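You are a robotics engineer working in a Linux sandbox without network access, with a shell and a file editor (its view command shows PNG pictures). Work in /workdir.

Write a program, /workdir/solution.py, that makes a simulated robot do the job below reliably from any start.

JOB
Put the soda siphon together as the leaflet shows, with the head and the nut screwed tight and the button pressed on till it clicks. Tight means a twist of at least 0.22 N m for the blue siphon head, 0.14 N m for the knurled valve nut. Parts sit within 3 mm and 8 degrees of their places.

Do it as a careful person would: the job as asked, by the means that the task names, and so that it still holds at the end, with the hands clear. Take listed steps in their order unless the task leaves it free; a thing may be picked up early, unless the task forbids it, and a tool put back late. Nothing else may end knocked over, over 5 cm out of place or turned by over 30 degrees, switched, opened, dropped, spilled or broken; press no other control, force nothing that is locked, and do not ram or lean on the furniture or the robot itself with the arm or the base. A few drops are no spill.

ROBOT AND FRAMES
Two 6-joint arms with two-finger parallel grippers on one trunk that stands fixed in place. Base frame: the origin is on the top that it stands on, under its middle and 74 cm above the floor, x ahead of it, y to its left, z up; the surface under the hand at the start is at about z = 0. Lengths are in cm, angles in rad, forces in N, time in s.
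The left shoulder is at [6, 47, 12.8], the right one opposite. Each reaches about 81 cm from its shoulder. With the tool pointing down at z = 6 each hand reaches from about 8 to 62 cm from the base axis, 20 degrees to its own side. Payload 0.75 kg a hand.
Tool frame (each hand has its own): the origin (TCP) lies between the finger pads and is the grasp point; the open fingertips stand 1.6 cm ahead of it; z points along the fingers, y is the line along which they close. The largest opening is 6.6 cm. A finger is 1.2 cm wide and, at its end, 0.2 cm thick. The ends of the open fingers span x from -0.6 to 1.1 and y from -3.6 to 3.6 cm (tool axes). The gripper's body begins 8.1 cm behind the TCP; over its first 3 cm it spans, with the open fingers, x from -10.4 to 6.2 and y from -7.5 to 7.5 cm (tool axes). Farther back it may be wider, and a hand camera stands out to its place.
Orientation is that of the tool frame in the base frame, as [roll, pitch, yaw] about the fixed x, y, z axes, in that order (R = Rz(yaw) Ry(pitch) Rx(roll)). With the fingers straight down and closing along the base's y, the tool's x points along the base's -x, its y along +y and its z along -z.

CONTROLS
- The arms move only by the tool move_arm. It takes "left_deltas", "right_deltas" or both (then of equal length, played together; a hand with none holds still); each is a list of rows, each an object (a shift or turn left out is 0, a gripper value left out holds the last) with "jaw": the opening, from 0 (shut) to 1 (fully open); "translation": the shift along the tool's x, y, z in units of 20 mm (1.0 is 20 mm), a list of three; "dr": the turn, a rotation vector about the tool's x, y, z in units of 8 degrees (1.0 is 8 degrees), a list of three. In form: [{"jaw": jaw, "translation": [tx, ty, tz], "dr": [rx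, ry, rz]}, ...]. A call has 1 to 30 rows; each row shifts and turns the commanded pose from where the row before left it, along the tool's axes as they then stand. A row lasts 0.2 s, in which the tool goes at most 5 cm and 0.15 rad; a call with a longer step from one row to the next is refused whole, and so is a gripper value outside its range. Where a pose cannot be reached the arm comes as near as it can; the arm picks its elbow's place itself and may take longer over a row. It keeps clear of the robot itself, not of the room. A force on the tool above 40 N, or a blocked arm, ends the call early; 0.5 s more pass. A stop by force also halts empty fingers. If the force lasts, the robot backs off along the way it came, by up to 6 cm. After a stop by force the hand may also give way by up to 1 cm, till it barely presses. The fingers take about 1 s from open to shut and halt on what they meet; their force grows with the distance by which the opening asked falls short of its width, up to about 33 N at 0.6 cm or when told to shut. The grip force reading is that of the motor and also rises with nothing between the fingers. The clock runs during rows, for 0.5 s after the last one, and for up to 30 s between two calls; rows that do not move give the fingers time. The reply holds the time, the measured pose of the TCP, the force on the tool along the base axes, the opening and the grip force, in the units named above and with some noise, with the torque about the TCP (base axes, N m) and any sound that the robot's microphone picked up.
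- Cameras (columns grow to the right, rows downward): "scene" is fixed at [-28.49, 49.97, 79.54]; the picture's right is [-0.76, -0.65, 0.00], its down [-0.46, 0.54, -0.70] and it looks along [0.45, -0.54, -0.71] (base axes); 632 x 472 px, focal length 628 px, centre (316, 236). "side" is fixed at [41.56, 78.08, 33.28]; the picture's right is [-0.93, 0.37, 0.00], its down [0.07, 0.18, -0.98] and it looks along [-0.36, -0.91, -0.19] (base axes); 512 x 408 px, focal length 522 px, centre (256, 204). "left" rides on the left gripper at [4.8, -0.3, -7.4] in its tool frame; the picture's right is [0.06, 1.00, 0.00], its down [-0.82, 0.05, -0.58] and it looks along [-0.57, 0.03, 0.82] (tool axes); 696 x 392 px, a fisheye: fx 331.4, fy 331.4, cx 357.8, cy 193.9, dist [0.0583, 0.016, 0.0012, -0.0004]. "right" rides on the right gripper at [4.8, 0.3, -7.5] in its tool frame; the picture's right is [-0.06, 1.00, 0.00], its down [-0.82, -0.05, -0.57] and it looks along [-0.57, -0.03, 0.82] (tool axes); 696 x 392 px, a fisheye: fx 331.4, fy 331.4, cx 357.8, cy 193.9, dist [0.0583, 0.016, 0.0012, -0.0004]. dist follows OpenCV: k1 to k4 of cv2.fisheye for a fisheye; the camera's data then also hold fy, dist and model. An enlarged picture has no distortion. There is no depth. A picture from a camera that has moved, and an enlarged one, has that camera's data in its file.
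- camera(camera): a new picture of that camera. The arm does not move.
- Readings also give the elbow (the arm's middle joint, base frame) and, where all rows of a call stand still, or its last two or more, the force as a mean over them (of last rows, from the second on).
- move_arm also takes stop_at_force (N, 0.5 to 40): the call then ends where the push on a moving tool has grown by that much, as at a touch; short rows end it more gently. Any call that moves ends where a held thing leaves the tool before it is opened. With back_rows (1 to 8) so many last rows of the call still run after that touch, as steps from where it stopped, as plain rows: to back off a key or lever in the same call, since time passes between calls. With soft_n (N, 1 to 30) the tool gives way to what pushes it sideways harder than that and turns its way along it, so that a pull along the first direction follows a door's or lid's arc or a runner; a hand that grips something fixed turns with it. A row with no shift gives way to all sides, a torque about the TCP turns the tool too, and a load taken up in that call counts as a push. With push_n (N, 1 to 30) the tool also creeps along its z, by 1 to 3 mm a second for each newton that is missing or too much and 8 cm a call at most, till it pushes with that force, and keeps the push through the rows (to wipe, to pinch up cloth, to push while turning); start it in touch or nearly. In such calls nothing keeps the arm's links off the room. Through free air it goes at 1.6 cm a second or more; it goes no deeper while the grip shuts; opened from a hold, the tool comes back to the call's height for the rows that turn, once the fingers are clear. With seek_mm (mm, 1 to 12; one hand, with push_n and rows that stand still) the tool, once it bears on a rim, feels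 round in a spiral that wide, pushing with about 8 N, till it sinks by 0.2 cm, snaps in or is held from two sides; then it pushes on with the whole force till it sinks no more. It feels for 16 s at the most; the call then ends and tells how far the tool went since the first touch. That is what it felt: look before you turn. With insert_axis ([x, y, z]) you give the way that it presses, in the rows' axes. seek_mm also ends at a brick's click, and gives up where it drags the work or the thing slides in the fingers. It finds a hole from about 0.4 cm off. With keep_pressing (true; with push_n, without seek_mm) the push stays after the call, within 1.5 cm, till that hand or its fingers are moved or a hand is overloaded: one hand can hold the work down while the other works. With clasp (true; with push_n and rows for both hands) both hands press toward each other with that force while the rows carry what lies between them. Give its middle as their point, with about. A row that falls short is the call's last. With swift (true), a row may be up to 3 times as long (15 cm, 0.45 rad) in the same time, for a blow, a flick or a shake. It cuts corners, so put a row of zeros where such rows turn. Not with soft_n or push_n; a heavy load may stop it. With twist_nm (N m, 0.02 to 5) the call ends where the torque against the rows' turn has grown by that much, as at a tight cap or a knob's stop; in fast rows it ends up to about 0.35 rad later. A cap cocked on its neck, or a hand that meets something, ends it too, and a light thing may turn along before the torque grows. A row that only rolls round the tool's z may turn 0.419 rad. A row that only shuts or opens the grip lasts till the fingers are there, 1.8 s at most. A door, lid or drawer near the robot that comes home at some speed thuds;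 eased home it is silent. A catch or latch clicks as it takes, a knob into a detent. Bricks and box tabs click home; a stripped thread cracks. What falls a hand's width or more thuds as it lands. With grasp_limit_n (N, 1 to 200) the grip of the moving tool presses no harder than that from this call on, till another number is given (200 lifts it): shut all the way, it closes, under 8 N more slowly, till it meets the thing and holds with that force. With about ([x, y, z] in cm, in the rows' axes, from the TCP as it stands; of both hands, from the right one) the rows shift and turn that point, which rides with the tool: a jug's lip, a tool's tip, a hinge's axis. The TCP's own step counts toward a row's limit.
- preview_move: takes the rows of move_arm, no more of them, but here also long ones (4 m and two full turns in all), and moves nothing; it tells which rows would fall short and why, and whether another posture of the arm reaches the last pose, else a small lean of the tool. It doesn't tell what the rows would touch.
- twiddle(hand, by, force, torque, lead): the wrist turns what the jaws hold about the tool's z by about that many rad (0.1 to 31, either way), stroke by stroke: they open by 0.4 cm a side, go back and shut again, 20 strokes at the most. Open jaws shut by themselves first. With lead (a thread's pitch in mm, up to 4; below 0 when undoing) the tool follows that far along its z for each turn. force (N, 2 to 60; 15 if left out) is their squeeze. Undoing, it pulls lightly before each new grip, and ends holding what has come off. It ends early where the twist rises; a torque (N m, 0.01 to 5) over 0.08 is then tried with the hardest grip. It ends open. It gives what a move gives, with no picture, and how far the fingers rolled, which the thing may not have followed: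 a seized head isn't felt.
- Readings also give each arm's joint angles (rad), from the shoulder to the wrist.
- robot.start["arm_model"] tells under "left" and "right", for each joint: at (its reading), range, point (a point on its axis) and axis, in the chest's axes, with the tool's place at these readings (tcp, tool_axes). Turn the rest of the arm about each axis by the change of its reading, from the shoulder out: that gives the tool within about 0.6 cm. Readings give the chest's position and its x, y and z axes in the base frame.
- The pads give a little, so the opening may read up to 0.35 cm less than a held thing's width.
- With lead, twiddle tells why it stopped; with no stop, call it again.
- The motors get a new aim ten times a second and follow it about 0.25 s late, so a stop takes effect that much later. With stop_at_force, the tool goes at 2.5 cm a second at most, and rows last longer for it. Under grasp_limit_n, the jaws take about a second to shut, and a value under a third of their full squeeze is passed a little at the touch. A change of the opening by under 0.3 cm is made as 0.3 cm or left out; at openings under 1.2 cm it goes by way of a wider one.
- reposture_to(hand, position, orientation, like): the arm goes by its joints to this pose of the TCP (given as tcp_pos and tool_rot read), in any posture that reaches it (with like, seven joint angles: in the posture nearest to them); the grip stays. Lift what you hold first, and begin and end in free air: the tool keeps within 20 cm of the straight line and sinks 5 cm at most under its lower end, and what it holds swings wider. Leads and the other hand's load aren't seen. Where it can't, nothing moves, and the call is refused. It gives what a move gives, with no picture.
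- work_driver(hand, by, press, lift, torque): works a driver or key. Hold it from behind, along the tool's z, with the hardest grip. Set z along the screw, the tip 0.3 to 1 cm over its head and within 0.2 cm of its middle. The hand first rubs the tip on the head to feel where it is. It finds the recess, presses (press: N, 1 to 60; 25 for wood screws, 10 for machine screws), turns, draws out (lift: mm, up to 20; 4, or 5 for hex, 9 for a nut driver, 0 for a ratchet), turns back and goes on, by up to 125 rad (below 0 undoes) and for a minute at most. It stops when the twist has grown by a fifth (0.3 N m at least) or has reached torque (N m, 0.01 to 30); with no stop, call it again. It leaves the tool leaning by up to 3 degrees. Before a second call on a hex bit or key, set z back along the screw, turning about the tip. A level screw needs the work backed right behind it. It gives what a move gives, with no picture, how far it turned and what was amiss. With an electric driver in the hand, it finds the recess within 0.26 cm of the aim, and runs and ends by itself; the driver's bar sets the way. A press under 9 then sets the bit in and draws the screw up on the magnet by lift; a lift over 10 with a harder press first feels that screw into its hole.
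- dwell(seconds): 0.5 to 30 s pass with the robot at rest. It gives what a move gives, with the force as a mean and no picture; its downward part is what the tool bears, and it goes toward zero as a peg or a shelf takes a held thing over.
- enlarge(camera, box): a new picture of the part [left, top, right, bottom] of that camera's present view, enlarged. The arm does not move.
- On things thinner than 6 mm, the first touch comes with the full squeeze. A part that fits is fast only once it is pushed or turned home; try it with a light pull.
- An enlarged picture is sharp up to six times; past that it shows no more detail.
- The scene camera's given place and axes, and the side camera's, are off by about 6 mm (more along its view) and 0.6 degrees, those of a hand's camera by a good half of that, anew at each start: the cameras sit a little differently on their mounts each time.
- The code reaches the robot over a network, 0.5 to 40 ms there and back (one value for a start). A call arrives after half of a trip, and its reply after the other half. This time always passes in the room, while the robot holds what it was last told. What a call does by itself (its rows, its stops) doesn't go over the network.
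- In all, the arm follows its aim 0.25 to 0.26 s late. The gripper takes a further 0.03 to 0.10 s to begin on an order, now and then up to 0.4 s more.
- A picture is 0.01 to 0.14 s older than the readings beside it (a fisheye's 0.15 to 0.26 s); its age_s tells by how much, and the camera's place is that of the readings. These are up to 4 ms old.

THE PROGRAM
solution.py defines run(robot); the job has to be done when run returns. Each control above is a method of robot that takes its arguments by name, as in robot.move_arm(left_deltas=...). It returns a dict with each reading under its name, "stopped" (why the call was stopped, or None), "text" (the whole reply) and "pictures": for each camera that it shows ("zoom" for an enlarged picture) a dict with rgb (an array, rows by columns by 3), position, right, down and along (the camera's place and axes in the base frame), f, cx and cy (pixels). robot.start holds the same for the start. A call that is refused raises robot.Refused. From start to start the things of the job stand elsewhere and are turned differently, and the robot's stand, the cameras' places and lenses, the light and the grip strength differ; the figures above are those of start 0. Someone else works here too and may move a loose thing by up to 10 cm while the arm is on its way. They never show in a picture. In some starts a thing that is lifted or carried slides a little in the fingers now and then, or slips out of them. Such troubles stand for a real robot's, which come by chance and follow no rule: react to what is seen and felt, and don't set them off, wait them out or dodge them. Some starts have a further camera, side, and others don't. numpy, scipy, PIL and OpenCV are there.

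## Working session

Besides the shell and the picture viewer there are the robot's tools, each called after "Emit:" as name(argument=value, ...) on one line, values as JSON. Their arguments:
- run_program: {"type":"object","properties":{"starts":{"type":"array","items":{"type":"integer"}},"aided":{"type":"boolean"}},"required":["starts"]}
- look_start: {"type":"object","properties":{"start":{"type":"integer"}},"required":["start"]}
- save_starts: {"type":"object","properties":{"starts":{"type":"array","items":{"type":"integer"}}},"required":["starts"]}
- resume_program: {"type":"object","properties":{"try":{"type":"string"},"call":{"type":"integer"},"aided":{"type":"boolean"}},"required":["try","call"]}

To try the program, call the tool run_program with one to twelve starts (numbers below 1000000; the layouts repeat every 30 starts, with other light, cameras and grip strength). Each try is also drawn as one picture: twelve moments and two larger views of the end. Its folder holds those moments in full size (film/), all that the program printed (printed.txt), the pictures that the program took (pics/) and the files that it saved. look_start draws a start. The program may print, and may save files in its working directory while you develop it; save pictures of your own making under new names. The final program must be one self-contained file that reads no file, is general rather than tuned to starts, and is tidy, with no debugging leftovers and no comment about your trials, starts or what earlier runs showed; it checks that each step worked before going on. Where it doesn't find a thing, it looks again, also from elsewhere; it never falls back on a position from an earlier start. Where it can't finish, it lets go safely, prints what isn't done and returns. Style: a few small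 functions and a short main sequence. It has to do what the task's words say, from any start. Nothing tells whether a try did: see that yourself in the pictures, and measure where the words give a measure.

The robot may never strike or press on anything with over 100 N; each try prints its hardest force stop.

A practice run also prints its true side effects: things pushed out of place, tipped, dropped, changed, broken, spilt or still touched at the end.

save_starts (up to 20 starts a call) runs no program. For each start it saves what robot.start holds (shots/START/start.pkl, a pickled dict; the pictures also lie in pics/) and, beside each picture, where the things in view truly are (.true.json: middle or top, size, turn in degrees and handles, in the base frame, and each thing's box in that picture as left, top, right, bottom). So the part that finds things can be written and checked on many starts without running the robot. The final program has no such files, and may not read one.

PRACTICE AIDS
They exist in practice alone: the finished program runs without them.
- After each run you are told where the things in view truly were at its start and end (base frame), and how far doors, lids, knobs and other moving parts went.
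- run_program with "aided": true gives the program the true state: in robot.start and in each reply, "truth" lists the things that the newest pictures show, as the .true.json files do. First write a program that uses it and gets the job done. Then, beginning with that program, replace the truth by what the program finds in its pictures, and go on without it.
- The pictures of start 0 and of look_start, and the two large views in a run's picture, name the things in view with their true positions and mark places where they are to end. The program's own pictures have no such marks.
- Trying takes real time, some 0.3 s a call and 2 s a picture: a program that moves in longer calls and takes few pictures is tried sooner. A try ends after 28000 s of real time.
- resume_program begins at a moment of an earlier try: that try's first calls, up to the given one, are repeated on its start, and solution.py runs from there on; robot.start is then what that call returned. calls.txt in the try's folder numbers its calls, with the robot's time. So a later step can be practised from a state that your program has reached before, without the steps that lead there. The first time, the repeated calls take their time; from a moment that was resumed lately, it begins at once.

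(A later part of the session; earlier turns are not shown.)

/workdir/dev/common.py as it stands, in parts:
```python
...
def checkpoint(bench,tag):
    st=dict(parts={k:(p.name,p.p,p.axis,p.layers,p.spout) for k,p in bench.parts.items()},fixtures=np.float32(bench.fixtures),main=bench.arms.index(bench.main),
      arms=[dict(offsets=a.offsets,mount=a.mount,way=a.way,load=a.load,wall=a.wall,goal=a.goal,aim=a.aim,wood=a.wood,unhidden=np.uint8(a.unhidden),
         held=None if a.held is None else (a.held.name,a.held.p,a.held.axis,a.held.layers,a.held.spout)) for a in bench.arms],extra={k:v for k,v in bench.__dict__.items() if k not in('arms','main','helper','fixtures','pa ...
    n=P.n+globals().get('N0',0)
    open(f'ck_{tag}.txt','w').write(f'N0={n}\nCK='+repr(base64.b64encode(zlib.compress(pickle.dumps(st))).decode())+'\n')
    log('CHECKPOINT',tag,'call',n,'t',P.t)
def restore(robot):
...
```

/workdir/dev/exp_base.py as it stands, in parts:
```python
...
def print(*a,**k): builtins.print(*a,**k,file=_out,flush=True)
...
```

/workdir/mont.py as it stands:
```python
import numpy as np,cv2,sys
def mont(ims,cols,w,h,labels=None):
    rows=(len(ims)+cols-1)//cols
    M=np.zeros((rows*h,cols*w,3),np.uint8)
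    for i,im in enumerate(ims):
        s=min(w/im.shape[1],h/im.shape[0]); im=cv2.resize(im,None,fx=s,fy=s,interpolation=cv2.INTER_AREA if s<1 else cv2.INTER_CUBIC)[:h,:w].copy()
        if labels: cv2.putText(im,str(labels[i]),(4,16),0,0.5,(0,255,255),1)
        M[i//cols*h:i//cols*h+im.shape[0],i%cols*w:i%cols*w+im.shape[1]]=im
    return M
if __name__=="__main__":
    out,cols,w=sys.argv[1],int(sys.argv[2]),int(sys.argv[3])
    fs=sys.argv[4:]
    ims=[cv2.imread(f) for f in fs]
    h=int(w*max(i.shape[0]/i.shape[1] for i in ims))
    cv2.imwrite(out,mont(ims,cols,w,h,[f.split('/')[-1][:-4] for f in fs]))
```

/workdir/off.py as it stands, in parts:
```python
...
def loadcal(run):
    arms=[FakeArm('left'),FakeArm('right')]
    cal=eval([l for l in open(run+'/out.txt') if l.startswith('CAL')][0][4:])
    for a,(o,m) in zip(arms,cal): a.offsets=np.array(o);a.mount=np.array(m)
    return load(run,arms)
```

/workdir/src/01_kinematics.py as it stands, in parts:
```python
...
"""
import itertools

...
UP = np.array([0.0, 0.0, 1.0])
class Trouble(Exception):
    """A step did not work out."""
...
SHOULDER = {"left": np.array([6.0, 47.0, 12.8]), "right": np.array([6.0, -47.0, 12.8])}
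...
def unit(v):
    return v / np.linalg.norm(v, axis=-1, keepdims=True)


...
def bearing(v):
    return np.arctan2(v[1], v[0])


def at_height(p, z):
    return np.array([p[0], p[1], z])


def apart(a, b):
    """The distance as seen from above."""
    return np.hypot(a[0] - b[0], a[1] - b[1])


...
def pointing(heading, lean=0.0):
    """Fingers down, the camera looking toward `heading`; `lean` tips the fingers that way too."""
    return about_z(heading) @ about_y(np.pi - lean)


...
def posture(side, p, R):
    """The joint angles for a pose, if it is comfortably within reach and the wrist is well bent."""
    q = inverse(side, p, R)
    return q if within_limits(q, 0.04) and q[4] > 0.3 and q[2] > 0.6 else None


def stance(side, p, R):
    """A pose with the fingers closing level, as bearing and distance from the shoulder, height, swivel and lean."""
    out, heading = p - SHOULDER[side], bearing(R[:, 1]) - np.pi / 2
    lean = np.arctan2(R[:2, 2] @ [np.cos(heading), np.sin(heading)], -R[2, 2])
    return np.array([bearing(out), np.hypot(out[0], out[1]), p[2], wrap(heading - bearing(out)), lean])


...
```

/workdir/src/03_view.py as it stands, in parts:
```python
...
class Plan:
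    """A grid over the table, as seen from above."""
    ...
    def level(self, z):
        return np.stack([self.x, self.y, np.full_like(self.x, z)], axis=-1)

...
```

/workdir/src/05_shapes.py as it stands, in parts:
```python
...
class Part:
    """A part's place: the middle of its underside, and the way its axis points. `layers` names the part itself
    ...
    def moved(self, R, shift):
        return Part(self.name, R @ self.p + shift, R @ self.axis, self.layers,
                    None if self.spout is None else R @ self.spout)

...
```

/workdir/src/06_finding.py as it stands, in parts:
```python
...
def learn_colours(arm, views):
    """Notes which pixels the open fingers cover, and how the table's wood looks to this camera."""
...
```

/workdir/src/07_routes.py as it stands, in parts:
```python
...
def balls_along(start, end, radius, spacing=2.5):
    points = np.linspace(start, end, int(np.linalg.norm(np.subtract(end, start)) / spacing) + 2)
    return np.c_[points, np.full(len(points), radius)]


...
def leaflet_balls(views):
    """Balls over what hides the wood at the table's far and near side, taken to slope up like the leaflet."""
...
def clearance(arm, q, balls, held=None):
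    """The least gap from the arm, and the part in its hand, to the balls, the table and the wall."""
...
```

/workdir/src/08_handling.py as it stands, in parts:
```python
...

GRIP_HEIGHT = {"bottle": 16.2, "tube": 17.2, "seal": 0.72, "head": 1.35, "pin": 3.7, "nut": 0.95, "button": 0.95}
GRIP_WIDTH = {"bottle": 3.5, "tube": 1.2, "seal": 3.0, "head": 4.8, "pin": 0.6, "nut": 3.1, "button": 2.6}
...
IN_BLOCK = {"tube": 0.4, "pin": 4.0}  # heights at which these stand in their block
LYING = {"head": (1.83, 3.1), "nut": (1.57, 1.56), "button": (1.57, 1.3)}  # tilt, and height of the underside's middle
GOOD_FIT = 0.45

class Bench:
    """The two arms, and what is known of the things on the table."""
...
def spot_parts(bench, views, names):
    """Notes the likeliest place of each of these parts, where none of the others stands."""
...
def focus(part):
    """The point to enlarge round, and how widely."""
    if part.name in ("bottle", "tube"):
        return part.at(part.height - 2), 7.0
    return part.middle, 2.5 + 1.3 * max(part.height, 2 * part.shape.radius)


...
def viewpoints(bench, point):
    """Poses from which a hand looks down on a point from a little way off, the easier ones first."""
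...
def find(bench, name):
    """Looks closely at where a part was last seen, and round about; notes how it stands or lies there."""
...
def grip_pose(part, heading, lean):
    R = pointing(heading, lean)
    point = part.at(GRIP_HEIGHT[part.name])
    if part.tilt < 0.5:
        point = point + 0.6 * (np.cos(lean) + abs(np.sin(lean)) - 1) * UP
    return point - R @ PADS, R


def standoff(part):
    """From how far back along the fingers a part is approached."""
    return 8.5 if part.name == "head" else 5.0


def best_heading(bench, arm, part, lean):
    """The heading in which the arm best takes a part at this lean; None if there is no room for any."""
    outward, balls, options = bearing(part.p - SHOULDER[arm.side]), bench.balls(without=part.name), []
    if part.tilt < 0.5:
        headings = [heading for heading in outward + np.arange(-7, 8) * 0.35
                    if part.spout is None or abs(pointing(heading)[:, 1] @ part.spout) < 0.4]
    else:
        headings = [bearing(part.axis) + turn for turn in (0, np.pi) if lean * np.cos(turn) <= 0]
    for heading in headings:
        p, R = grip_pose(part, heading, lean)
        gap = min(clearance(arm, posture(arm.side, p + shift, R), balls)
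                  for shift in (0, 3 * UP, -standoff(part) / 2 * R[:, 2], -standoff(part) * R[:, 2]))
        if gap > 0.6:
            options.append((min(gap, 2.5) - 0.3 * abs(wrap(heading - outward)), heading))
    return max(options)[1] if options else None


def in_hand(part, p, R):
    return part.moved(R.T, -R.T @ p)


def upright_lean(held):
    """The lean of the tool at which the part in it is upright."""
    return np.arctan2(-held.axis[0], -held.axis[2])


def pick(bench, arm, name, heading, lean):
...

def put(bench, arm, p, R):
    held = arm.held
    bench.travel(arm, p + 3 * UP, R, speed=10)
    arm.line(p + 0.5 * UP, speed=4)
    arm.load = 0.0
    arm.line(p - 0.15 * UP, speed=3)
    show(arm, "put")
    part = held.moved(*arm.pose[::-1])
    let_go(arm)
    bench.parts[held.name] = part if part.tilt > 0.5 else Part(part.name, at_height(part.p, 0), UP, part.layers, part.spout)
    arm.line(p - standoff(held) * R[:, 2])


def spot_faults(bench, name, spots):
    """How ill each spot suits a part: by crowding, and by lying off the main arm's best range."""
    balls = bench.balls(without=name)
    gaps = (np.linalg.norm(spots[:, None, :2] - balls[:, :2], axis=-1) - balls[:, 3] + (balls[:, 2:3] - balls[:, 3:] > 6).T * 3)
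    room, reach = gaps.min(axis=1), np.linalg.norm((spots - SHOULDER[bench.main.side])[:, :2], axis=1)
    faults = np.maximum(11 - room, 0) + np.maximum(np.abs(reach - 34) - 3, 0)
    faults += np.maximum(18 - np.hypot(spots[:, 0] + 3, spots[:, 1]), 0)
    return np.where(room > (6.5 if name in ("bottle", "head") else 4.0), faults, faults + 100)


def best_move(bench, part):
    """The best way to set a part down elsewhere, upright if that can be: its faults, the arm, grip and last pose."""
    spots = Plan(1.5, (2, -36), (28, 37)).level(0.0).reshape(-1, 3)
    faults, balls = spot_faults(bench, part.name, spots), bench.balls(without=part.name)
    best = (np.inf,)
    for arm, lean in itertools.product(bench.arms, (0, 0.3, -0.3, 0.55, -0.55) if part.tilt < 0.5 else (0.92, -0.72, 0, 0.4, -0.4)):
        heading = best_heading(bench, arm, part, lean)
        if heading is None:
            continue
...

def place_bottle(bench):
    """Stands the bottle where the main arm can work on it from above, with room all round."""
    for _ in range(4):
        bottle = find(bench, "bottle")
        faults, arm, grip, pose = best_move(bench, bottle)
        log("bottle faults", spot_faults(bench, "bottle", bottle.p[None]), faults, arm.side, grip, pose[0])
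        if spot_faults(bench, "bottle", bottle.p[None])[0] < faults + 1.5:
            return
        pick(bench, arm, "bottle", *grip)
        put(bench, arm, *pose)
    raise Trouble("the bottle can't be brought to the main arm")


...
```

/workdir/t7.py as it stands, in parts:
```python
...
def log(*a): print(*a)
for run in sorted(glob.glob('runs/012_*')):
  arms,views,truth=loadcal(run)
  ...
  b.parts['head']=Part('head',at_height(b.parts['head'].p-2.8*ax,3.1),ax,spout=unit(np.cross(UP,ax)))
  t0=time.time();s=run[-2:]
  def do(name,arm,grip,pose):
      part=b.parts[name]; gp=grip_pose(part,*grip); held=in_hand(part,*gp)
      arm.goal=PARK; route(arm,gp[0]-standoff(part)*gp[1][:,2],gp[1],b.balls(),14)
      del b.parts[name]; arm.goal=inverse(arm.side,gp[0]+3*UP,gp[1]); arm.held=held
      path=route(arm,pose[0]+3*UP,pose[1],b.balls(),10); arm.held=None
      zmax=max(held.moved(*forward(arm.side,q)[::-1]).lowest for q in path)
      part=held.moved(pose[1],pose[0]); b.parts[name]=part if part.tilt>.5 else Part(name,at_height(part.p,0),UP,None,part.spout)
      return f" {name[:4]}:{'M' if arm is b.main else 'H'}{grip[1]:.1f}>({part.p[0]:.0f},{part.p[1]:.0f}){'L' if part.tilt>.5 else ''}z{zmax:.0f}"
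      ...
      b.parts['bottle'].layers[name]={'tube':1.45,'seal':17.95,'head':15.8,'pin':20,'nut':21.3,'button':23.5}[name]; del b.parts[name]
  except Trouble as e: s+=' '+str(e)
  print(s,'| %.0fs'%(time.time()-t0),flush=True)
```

```bash
cd /workdir; python3 - <<'E'
s=open('src/08_handling.py').read()
s=s.replace("outward + np.arange(-7, 8) * 0.35","outward + np.arange(-12, 13) * 0.235")
a=s.index('def best_move('); b=s.index('def place_bottle')
s=s[:a]+'''def setting_poses(bench, arm, held, spot, lean):
    """The poses in which the arm has room to set what it holds down on a spot, at this lean."""
    balls = bench.balls(without=held.name)
    for swivel in sorted(np.arange(-5, 6) * 0.5, key=abs):
        R = pointing(bearing(spot - SHOULDER[arm.side]) + swivel, lean)
        turned = held.moved(R, 0)
        p = at_height(spot - turned.middle, -turned.lowest)
        if all(clearance(arm, posture(arm.side, p + shift, R), balls) > 1
               for shift in (0, 3 * UP, -standoff(held) * R[:, 2])):
            yield p, R


def best_move(bench, part):
    """The best way to set a part down elsewhere, upright or at least ready to be set upright."""
    spots = Plan(1.5, (2, -36), (28, 37)).level(0.0).reshape(-1, 3)
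    faults, best = spot_faults(bench, part.name, spots), (np.inf,)
    leans = (0, 0.3, -0.3, 0.55, -0.55) if part.tilt < 0.5 else (*RIGHTING_LEANS, 0, 0.4, -0.4)
    for lean, arm in itertools.product(leans, bench.arms):
        heading = best_heading(bench, arm, part, lean)
        if heading is None:
            continue
        held = in_hand(part, *grip_pose(part, heading, lean))
        end_lean = np.clip(upright_lean(held), *RIGHTING_LEANS)
        lying = abs(end_lean - upright_lean(held)) > 0.25
        reach = np.linalg.norm((spots - SHOULDER[arm.side])[:, :2], axis=1)
        costs = faults + 1.5 * np.maximum(reach - 46, 0) + 0.05 * np.linalg.norm(spots - part.p, axis=1)
        costs += 30 * lying + 3 * abs(lean)
        poses = ((k, p, R) for k in np.argsort(costs)[:80] if costs[k] < best[0]
                 for p, R in setting_poses(bench, arm, held, spots[k], lean if lying else end_lean))
        for k, p, R in poses:
            if not lying or any(best_heading(bench, taker, held.moved(R, p), righting) is not None
                                for taker in bench.arms for righting in RIGHTING_LEANS):
                best = costs[k], faults[k], arm, (heading, lean), (p, R)
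                break
    if len(best) == 1:
        raise Trouble(f"neither arm has room to move the {part.name}")
    return best[1:]


'''+s[b:]
s=s.replace("GOOD_FIT = 0.45","RIGHTING_LEANS = (-0.72, 0.92)  # as far as the tool can lean close above the table\nGOOD_FIT = 0.45")
open('src/08_handling.py','w').write(s)
E
sed -i 's/for q in path)$/for q in path or [arm.goal])/' t7.py; python3 t7.py
```

```text
32 bott:M0.0>(16,-12)z3 f0.0 r36 neither arm has room to move the seal | 1s
33 bott:M0.3>(5,16)z6 f0.5 r31 head:H0.0>(19,1)Lz6 head:H-0.7>(17,-2)z3 nut:H0.0>(17,-2)z3 butt:H0.3>(17,-2)z3 | 1s
35 bott:H0.3>(28,6)z3 bott:M0.3>(28,-26)z3 f0.9 r30 head:H-0.7>(16,-4)z3 butt:H0.0>(17,2)z3 | 1s
37 bott:M0.0>(16,12)z3 f0.0 r36 seal:M0.3>(2,16)z18 head:H0.0>(13,-4)Lz3 head:M-0.7>(2,17)z21 nut:M-0.3>(2,16)z27 butt:H0.0>(16,-3)z3 butt:M0.3>(2,16)z18 | 6s
43 bott:M0.0>(28,-21)z3 f0.9 r34 seal:M0.3>(4,-16)z6 head:M0.4>(5,-14)Lz9 head:M-0.7>(13,-10)z8 nut:H0.0>(17,2)z6 butt:H0.0>(17,2)z3 | 1s
46 bott:M0.0>(2,18)z6 f2.9 r29 seal:M0.6>(12,10)z3 head:M0.9>(13,10)z5 nut:H0.3>(17,-2)z3 butt:H0.3>(17,-2)z3 | 1s
48 bott:M0.0>(28,-24)z3 f0.0 r31 head:H-0.7>(17,2)z3 butt:H0.3>(17,2)z3 | 1s
52 bott:H-0.3>(16,-6)z9 bott:M0.0>(16,-12)z3 f0.0 r36 head:H0.0>(18,1)Lz3 head:H-0.7>(16,3)z3 nut:H0.3>(16,3)z6 nut:M0.3>(28,-22)z15 butt:H0.0>(16,3)z3 butt:M0.3>(28,-22)z15 | 7s
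53 bott:M0.6>(12,12)z6 f0.0 r36 head:H-0.7>(22,-7)z6 butt:M0.3>(26,15)z6 | 4s
55 bott:M0.0>(14,16)z6 f3.1 r32 head:M0.0>(28,20)Lz6 head:M-0.7>(28,14)z5 pin:M-0.3>(28,16)z9 neither arm has room to move the nut | 1s
57 bott:H0.0>(14,3)z6 bott:M0.0>(10,14)z3 f2.5 r34 seal:M-0.3>(28,36)z12 head:M-0.7>(27,37)z9 pin:M-0.3>(28,36)z7 nut:H0.0>(17,-2)z3 butt:H0.0>(17,-2)z3 | 2s
59 bott:M0.6>(2,16)z9 f1.1 r31 head:H-0.7>(17,-2)z6 nut:H0.0>(17,-2)z6 butt:M0.3>(28,27)z6 | 1s
```

```bash
cd /workdir; cat > t8.py <<'E'
from off import *
run='runs/012_start32'
arms,views,truth=loadcal(run)
for k in (0,1): learn_colours(arms[k],views[8*k:8*k+8])
b=Bench.__new__(Bench); b.arms=arms; b.parts={}; spot_parts(b,views,LOOKS)
tube,pin=b.parts['tube'].p,b.parts['pin'].p
b.parts['bottle'].p[:2]=16,-12
G=dict(mast=MAST,leaf=leaflet_balls(views),block=balls_along(at_height(tube, 2), at_height(pin, 2), 3.4),bottle=b.parts['bottle'].balls(),pin=b.parts['pin'].balls())
part=b.parts['seal'];arm=arms[1];arm.wall=99;print(part.p)
for lean in (0,.3,-.3):
  for h in np.arange(-2.8,2.9,.47):
    p,R=grip_pose(part,bearing(part.p-SHOULDER['right'])+h,lean)
    print(lean,'%.1f'%h,{k:round(float(min(clearance(arm,posture('right',p+s,R),g) for s in (0,3*UP,-5*R[:,2]))),1) for k,g in G.items()})
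E
python3 t8.py
```

```text
[ 3. -8.  0.]
0 -2.8 {'mast': -1.8, 'leaf': 4.2, 'block': 4.2, 'bottle': 0.8, 'pin': 2.1}
0 -2.3 {'mast': -1.3, 'leaf': 4.2, 'block': 3.6, 'bottle': -2.6, 'pin': 4.2}
0 -1.9 {'mast': -2.9, 'leaf': 4.2, 'block': 2.8, 'bottle': -4.3, 'pin': 4.2}
0 -1.4 {'mast': -3.3, 'leaf': 4.2, 'block': 3.0, 'bottle': -0.5, 'pin': 4.2}
0 -0.9 {'mast': -3.6, 'leaf': 4.2, 'block': 3.4, 'bottle': 0.3, 'pin': 4.2}
0 -0.5 {'mast': -1.8, 'leaf': 4.2, 'block': 4.2, 'bottle': 1.4, 'pin': 4.2}
0 0.0 {'mast': -2.5, 'leaf': 4.2, 'block': 4.2, 'bottle': 0.6, 'pin': 4.2}
0 0.5 {'mast': -2.5, 'leaf': 4.2, 'block': 4.2, 'bottle': 2.0, 'pin': 4.2}
0 1.0 {'mast': -2.2, 'leaf': 4.2, 'block': 3.3, 'bottle': 2.5, 'pin': 4.2}
0 1.4 {'mast': -3.6, 'leaf': 4.2, 'block': 3.1, 'bottle': 2.5, 'pin': 4.2}
0 1.9 {'mast': -3.3, 'leaf': 4.2, 'block': 2.7, 'bottle': 2.0, 'pin': 4.2}
0 2.4 {'mast': -3.2, 'leaf': 4.2, 'block': 3.8, 'bottle': 0.6, 'pin': 4.2}
0 2.8 {'mast': -1.0, 'leaf': 4.2, 'block': 4.2, 'bottle': 1.4, 'pin': 2.0}
0.3 -2.8 {'mast': -4.2, 'leaf': 3.5, 'block': 3.5, 'bottle': 2.7, 'pin': 3.5}
0.3 -2.3 {'mast': -2.3, 'leaf': 3.5, 'block': 3.5, 'bottle': 0.1, 'pin': 3.5}
0.3 -1.9 {'mast': -4.1, 'leaf': 3.5, 'block': 3.4, 'bottle': 0.4, 'pin': 3.5}
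0.3 -1.4 {'mast': -3.3, 'leaf': 3.5, 'block': 2.9, 'bottle': 0.8, 'pin': 3.5}
0.3 -0.9 {'mast': -2.6, 'leaf': 3.5, 'block': 2.5, 'bottle': 2.4, 'pin': 2.6}
0.3 -0.5 {'mast': -0.7, 'leaf': 3.5, 'block': 3.3, 'bottle': 1.4, 'pin': 3.5}
0.3 0.0 {'mast': -1.3, 'leaf': 3.5, 'block': 2.9, 'bottle': 0.4, 'pin': 3.5}
0.3 0.5 {'mast': -1.6, 'leaf': 3.5, 'block': 3.5, 'bottle': -1.7, 'pin': 3.5}
0.3 1.0 {'mast': -1.5, 'leaf': 3.5, 'block': 2.4, 'bottle': -1.3, 'pin': 2.7}
0.3 1.4 {'mast': -2.4, 'leaf': 3.5, 'block': 3.0, 'bottle': -1.3, 'pin': 3.5}
0.3 1.9 {'mast': -3.2, 'leaf': 3.5, 'block': 3.4, 'bottle': -1.7, 'pin': 3.5}
0.3 2.4 {'mast': -4.3, 'leaf': 3.5, 'block': 3.5, 'bottle': 0.4, 'pin': 3.5}
0.3 2.8 {'mast': -2.5, 'leaf': 3.5, 'block': 3.5, 'bottle': 1.4, 'pin': 3.5}
-0.3 -2.8 {'mast': 1.1, 'leaf': 3.4, 'block': 1.3, 'bottle': -1.7, 'pin': 0.7}
-0.3 -2.3 {'mast': 0.3, 'leaf': 3.4, 'block': 2.6, 'bottle': -2.6, 'pin': 2.3}
-0.3 -1.9 {'mast': -1.9, 'leaf': 3.4, 'block': 2.5, 'bottle': -4.7, 'pin': 3.4}
-0.3 -1.4 {'mast': -2.9, 'leaf': 3.4, 'block': 3.4, 'bottle': -1.4, 'pin': 3.4}
-0.3 -0.9 {'mast': -4.1, 'leaf': 3.4, 'block': 3.4, 'bottle': -0.6, 'pin': 3.4}
-0.3 -0.5 {'mast': -3.0, 'leaf': 3.4, 'block': 3.4, 'bottle': 1.4, 'pin': 3.4}
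-0.3 0.0 {'mast': -3.2, 'leaf': 3.4, 'block': 3.4, 'bottle': 1.9, 'pin': 3.4}
-0.3 0.5 {'mast': -3.2, 'leaf': 3.4, 'block': 3.4, 'bottle': 3.4, 'pin': 3.4}
-0.3 1.0 {'mast': -2.7, 'leaf': 0.8, 'block': 3.4, 'bottle': 3.4, 'pin': 3.4}
-0.3 1.4 {'mast': -4.4, 'leaf': 0.1, 'block': 3.4, 'bottle': 3.4, 'pin': 3.4}
-0.3 1.9 {'mast': -3.0, 'leaf': 0.4, 'block': 2.3, 'bottle': 3.4, 'pin': 3.4}
-0.3 2.4 {'mast': -2.1, 'leaf': 3.4, 'block': 2.7, 'bottle': 1.9, 'pin': 2.4}
-0.3 2.8 {'mast': 0.1, 'leaf': 3.4, 'block': 1.1, 'bottle': 1.4, 'pin': 0.2}
```

```bash
cd /workdir; python3 - <<'E'
s=open('src/08_handling.py').read()
a=s.index('def spot_faults('); b=s.index('def setting_poses')
s=s[:a]+'''def leans(part):
    return (0, 0.3, -0.3, 0.55, -0.55) if part.tilt < 0.5 else (*RIGHTING_LEANS, 0, 0.4, -0.4)


def takeable(bench, part, arms, leans):
    return any(best_heading(bench, arm, part, lean) is not None for lean in leans for arm in arms)


def ready(bench, part):
    """Whether the main arm can work on a part from above where it is. The bottle has to leave room
    for the hand to turn over it, and for all other parts to be taken even once it is fully built up."""
    if part.tilt > 0.5 or not takeable(bench, part, [bench.main], [0]):
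        return False
    if part.name != "bottle":
        return True
    if not 25 < apart(part.p, SHOULDER[bench.main.side]) < 39.5 or apart(part.p, (-3, 0)) < 16.5:
        return False
    trial = copy.copy(bench)
    trial.parts = dict(bench.parts, bottle=Part("bottle", part.p, layers=SEATS))
    return all(takeable(trial, other, *(([bench.main], [0]) if name in IN_BLOCK else (bench.arms, leans(other))))
               for name, other in bench.parts.items() if name != "bottle")


def spot_faults(bench, part, spots):
    """How ill each spot suits a part: by crowding, by lying off the main arm's best range, and by being far."""
    balls = bench.balls(without=part.name)
    balls = balls[balls[:, 2] - balls[:, 3] < 6]
    room = (np.linalg.norm(spots[:, None, :2] - balls[:, :2], axis=-1) - balls[:, 3]).min(axis=1)
    reach, way, middle = (np.linalg.norm((spots - point)[:, :2], axis=1)
                          for point in (SHOULDER[bench.main.side], part.p, [17, 0, 0]))
    if part.name == "bottle":
        faults = np.maximum(11 - room, 0) + np.maximum(np.abs(reach - 33) - 4, 0) + 0.6 * np.maximum(19 - middle, 0)
        return faults + 0.05 * way + 100 * (room < 6.3)
    needed = 6.5 if part.name == "head" else 4.0
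    return np.maximum(needed + 3 - room, 0) + np.maximum(np.abs(reach - 38) - 10, 0) + 0.2 * way + 100 * (room < needed)


'''+s[b:]
a=s.index('def best_move('); b=len(s)
s=s[:a]+'''def best_move(bench, part):
    """The best way to set a part down so that it is ready, or nearer to being so: the arm, its grip and last pose."""
    spots = Plan(1.5, (2, -36), (28, 37)).level(0.0).reshape(-1, 3)
    faults, best, tested = spot_faults(bench, part, spots), (np.inf,), {}
    for lean, arm in itertools.product(leans(part), bench.arms):
        heading = best_heading(bench, arm, part, lean)
        if heading is None:
            continue
        held = in_hand(part, *grip_pose(part, heading, lean))
        end_lean = np.clip(upright_lean(held), *RIGHTING_LEANS)
        lying = abs(end_lean - upright_lean(held)) > 0.25
        reach = np.linalg.norm((spots - SHOULDER[arm.side])[:, :2], axis=1)
        costs = faults + np.maximum(reach - 47, 0) + 3 * abs(lean) + 40 * lying
        for k in np.argsort(costs)[:60]:
            if costs[k] >= best[0]:
                break
            for p, R in itertools.islice(setting_poses(bench, arm, held, spots[k], lean if lying else end_lean), 1 + 10 * lying):
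                if lying:
                    good = takeable(bench, held.moved(R, p), bench.arms, RIGHTING_LEANS)
                else:
                    good = tested[k] = tested[k] if k in tested else ready(bench, settled(held.moved(R, p)))
                cost = costs[k] + (0 if good else 20 + 20 * (apart(spots[k], part.middle) < 5))
                best = min(best, (cost, arm, (heading, lean), (p, R)), key=lambda move: move[0])
    if len(best) == 1:
        raise Trouble(f"neither arm has room to move the {part.name}")
    return best[1:]


def bring(bench, name):
    """Finds a part, and moves it till it stands ready for the main arm."""
    for _ in range(5):
        part = find(bench, name)
        if ready(bench, part):
            return part
        arm, grip, pose = best_move(bench, part)
        log("move", name, arm.side, grip, pose[0], stance(arm.side, *pose))
        pick(bench, arm, name, *grip)
        put(bench, arm, *pose)
    raise Trouble(f"the {name} can't be brought to the main arm")


def fetch(bench, name):
    pick(bench, bench.main, name, best_heading(bench, bench.main, bring(bench, name), 0), 0)


'''
s=s.replace('''    bench.parts[held.name] = part if part.tilt > 0.5 else Part(part.name, at_height(part.p, 0), UP, part.layers, part.spout)
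''','''    bench.parts[held.name] = settled(part)
''')
s=s.replace('''def put(bench''','''def settled(part):
    """The part as it comes to rest when let go on the table."""
    spout = None if part.spout is None else unit(part.spout * [1, 1, 0])
    return part if part.tilt > 0.5 else Part(part.name, at_height(part.p, 0), UP, part.layers, spout)


def put(bench''')
s=s.replace("GRIP_HEIGHT = ",'SEATS = {"bottle": 0.0, "tube": 1.45, "seal": 17.95, "head": 15.8, "pin": 20.0, "nut": 21.3, "button": 23.5}\nGRIP_HEIGHT = ',1)
open('src/08_handling.py','w').write(s)
s=open('src/01_kinematics.py').read().replace("import itertools","import copy\nimport itertools");open('src/01_kinematics.py','w').write(s)
s=open('t7.py').read()
a=s.index("    for _ in range(4):\n      f,arm"); b=s.index("  except Trouble")
s=s[:a]+'''    for name in SEATS:
      for _ in range(4):
        part=b.parts[name]
        if not viewpoints(b,focus(part)[0]): s+=' NOVIEW'
        if ready(b,part): break
        s+=do(name,*best_move(b,part))
      else: s+=' FAIL'
      if name=='bottle': s+=' r%.0f'%apart(part.p,SHOULDER[b.main.side]); continue
      b.parts['bottle'].layers[name]=SEATS[name]; del b.parts[name]
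'''+s[b:]
open('t7.py','w').write(s)
E
python3 t7.py
```

```text
32 bott:M0.0>(18,-20)z3 bott:M0.0>(23,-22)z3 bott:M0.0>(18,-20)z3 bott:M0.0>(23,-22)z3 FAIL r30 seal:M-0.3>(8,-10)z6 head:M-0.7>(18,-2)z3 nut:H0.0>(14,0)z3 butt:H0.0>(14,0)z3 | 70s
33 bott:M0.3>(5,16)z6 bott:M0.0>(2,21)z3 bott:M0.0>(5,16)z3 bott:M0.0>(2,21)z3 FAIL r31 head:H0.0>(15,3)Lz6 head:H-0.7>(16,-0)z3 nut:H0.0>(14,0)z3 butt:H0.3>(14,0)z3 | 24s
35 bott:H0.3>(28,6)z3 bott:M0.3>(28,-27)z3 bott:M0.0>(28,-33)z3 bott:M0.0>(28,-27)z3 FAIL r26 head:H-0.7>(20,-1)z3 butt:H0.0>(14,0)z3 | 15s
37 bott:M0.0>(6,16)z3 bott:M0.0>(2,20)z3 bott:M0.0>(6,16)z3 bott:M0.0>(2,20)z3 FAIL r31 seal:M0.3>(28,16)z6 head:H0.0>(15,-3)Lz3 head:M-0.7>(16,2)z3 nut:H0.0>(12,0)z6 butt:H0.0>(14,0)z3 | 38s
43 bott:M0.0>(28,-21)z3 bott:M0.0>(28,-27)z3 bott:M0.0>(28,-21)z3 bott:M0.0>(28,-27)z3 FAIL r34 head:H0.0>(15,3)Lz3 head:M-0.7>(16,-2)z3 nut:H0.0>(12,0)z6 butt:H0.0>(14,0)z3 | 25s
46 bott:M0.0>(2,18)z6 bott:M0.0>(2,24)z3 bott:M0.0>(2,18)z3 bott:M0.0>(2,24)z3 FAIL r29 seal:M0.3>(10,9)z3 head:M0.9>(16,2)z3 nut:H0.3>(12,0)z3 butt:H0.3>(12,0)z6 | 29s
48 bott:M0.0>(22,-22)z3 bott:M0.0>(26,-26)z3 bott:M0.0>(22,-22)z3 bott:M0.0>(26,-26)z3 FAIL r29 head:H-0.7>(16,0)z3 butt:H0.3>(12,-0)z3 | 31s
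52 bott:H-0.3>(12,-10)z9 bott:M0.0>(18,-20)z3 bott:M0.0>(23,-22)z3 bott:M0.0>(18,-20)z3 FAIL r30 head:H0.0>(15,-3)Lz3 head:H-0.7>(16,0)z3 nut:H0.3>(14,-0)z6 butt:H0.0>(14,0)z3 | 26s
53 bott:M0.6>(6,16)z6 bott:M0.0>(2,20)z3 bott:M0.0>(6,16)z3 bott:M0.0>(2,20)z3 FAIL r31 head:H0.9>(13,3)z9 | 31s
55 bott:M0.0>(2,18)z9 bott:M0.0>(11,18)z3 bott:M0.0>(2,18)z3 bott:M0.0>(11,18)z3 FAIL r29 head:M0.0>(24,5)Lz3 head:M-0.7>(25,5)z3 pin:M0.3>(28,18)z7 neither arm has room to move the nut | 22s
57 bott:H0.3>(10,10)z6 bott:M0.0>(2,14)z3 bott:M0.0>(8,12)z3 bott:M0.0>(2,14)z3 FAIL r35 seal:M-0.3>(11,21)z3 head:M-0.7>(18,2)z3 butt:H0.0>(14,0)z3 | 14s
59 bott:M0.6>(2,18)z9 bott:M0.0>(5,14)z3 bott:M0.0>(2,18)z3 bott:M0.0>(5,14)z3 FAIL r29 head:H-0.7>(16,-0)z5 pin:M-0.3>(22,6)z7 nut:H0.0>(12,0)z6 butt:H0.0>(14,0)z3 | 22s
```

```bash
cd /workdir
python3 - <<'E'
s=open('t7.py').read()
s=s[:s.index('  t0=time.time()')].replace("sorted(glob.glob('runs/012_*'))","['runs/012_start48']")
exec(s)
b.parts['bottle'].p[:2]=26,-22
tr=copy.copy(b); tr.parts=dict(b.parts,bottle=Part('bottle',b.parts['bottle'].p,layers=SEATS))
print(takeable(b,b.parts['bottle'],[b.main],[0]))
for n,o in b.parts.items(): print(n,o.p,[[best_heading(tr,a,o,l) is not None for l in leans(o)] for a in (b.main,b.helper)])
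print(tr.parts['bottle'].balls())
E
```

```text
True
head [19.49 25.51  3.1 ] [[False, False, False, False, False], [True, False, True, False, True]]
bottle [ 26. -22.   0.] [[True, True, True, True, True], [False, False, False, False, False]]
tube [  4.5 -27.    0.4] [[True, True, True, True, True], [False, False, False, False, False]]
button [12. 27.  0.] [[False, False, False, False, False], [False, True, True, True, True]]
seal [10.5  6.   0. ] [[True, True, True, True, True], [True, True, True, True, True]]
pin [  4. -21.   4.] [[False, False, True, True, True], [False, False, False, False, False]]
nut [24.5 -8.5  0. ] [[True, True, True, True, True], [False, True, True, True, True]]
[[ 26.   -22.     0.73   4.86]
 [ 26.   -22.     2.19   4.86]
 [ 26.   -22.     3.65   4.7 ]
 [ 26.   -22.     5.1    4.7 ]
 [ 26.   -22.     6.56   4.7 ]
 [ 26.   -22.     8.02   4.7 ]
 [ 26.   -22.     9.48   4.7 ]
 [ 26.   -22.    10.94   4.7 ]
 [ 26.   -22.    12.4    4.68]
 [ 26.   -22.    13.85   4.36]
 [ 26.   -22.    15.31   3.03]
 [ 26.   -22.    16.77   1.91]
 [ 26.   -22.     2.18   0.89]
 [ 26.   -22.     3.65   0.89]
 [ 26.   -22.     5.12   0.89]
 [ 26.   -22.     6.58   0.89]
 [ 26.   -22.     8.05   0.89]
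 [ 26.   -22.     9.52   0.89]
 [ 26.   -22.    10.98   0.89]
 [ 26.   -22.    12.45   0.89]
 [ 26.   -22.    13.92   0.89]
 [ 26.   -22.    15.38   0.89]
 [ 26.   -22.    16.85   1.63]
 [ 26.   -22.    18.32   1.63]
 [ 26.   -22.    18.4    1.57]
 [ 26.   -22.    16.46   2.49]
 [ 26.   -22.    17.78   2.49]
 [ 26.   -22.    19.1    2.45]
 [ 26.   -22.    20.42   1.95]
 [ 26.   -22.    21.74   1.66]
 [ 26.   -22.    20.59   0.81]
 [ 26.   -22.    21.76   0.81]
 [ 26.   -22.    22.94   0.66]
 [ 26.   -22.    24.11   0.66]
 [ 26.   -22.    21.73   1.62]
 [ 26.   -22.    22.57   1.62]
 [ 26.   -22.    23.91   1.36]
 [ 26.   -22.    24.74   1.36]
 [ 22.74 -20.04  20.2    1.  ]
 [ 22.06 -19.63  19.5    1.  ]
 [ 21.46 -19.27  18.3    1.  ]
 [ 22.21 -22.33  20.2    1.  ]
 [ 21.42 -22.4   19.5    1.  ]
 [ 20.72 -22.47  18.3    1.  ]
 [ 23.13 -24.49  20.2    1.  ]
 [ 22.53 -25.02  19.5    1.  ]
 [ 22.   -25.48  18.3    1.  ]
 [ 25.15 -25.7   20.2    1.  ]
 [ 24.97 -26.48  19.5    1.  ]
 [ 24.81 -27.16  18.3    1.  ]
 [ 27.49 -25.5   20.2    1.  ]
 [ 27.8  -26.23  19.5    1.  ]
 [ 28.07 -26.88  18.3    1.  ]
 [ 29.26 -23.96  20.2    1.  ]
 [ 29.94 -24.37  19.5    1.  ]
 [ 30.54 -24.73  18.3    1.  ]
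 [ 29.79 -21.67  20.2    1.  ]
 [ 30.58 -21.6   19.5    1.  ]
 [ 31.28 -21.53  18.3    1.  ]
 [ 28.87 -19.51  20.2    1.  ]
 [ 29.47 -18.98  19.5    1.  ]
 [ 30.   -18.52  18.3    1.  ]
 [ 26.85 -18.3   20.2    1.  ]
 [ 27.03 -17.52  19.5    1.  ]
 [ 27.19 -16.84  18.3    1.  ]
 [ 24.51 -18.5   20.2    1.  ]
 [ 24.2  -17.77  19.5    1.  ]
 [ 23.93 -17.12  18.3    1.  ]]
```

```bash
cd /workdir && ls && wc -l src/*.py
```

```text
__pycache__
b.sh
ba.py
design.py
dev
fitk.py
fitl.py
mont.py
off.py
pics
prof.py
runs
shots
solution.py
src
start0
t1.py
t2.py
t3.py
t4.py
t5.py
t6.py
t7.py
t8.py
v
  158 src/01_kinematics.py
  162 src/02_arm.py
   72 src/03_view.py
   92 src/04_calibrate.py
  253 src/05_shapes.py
   65 src/06_finding.py
  111 src/07_routes.py
  323 src/08_handling.py
 1236 total
```

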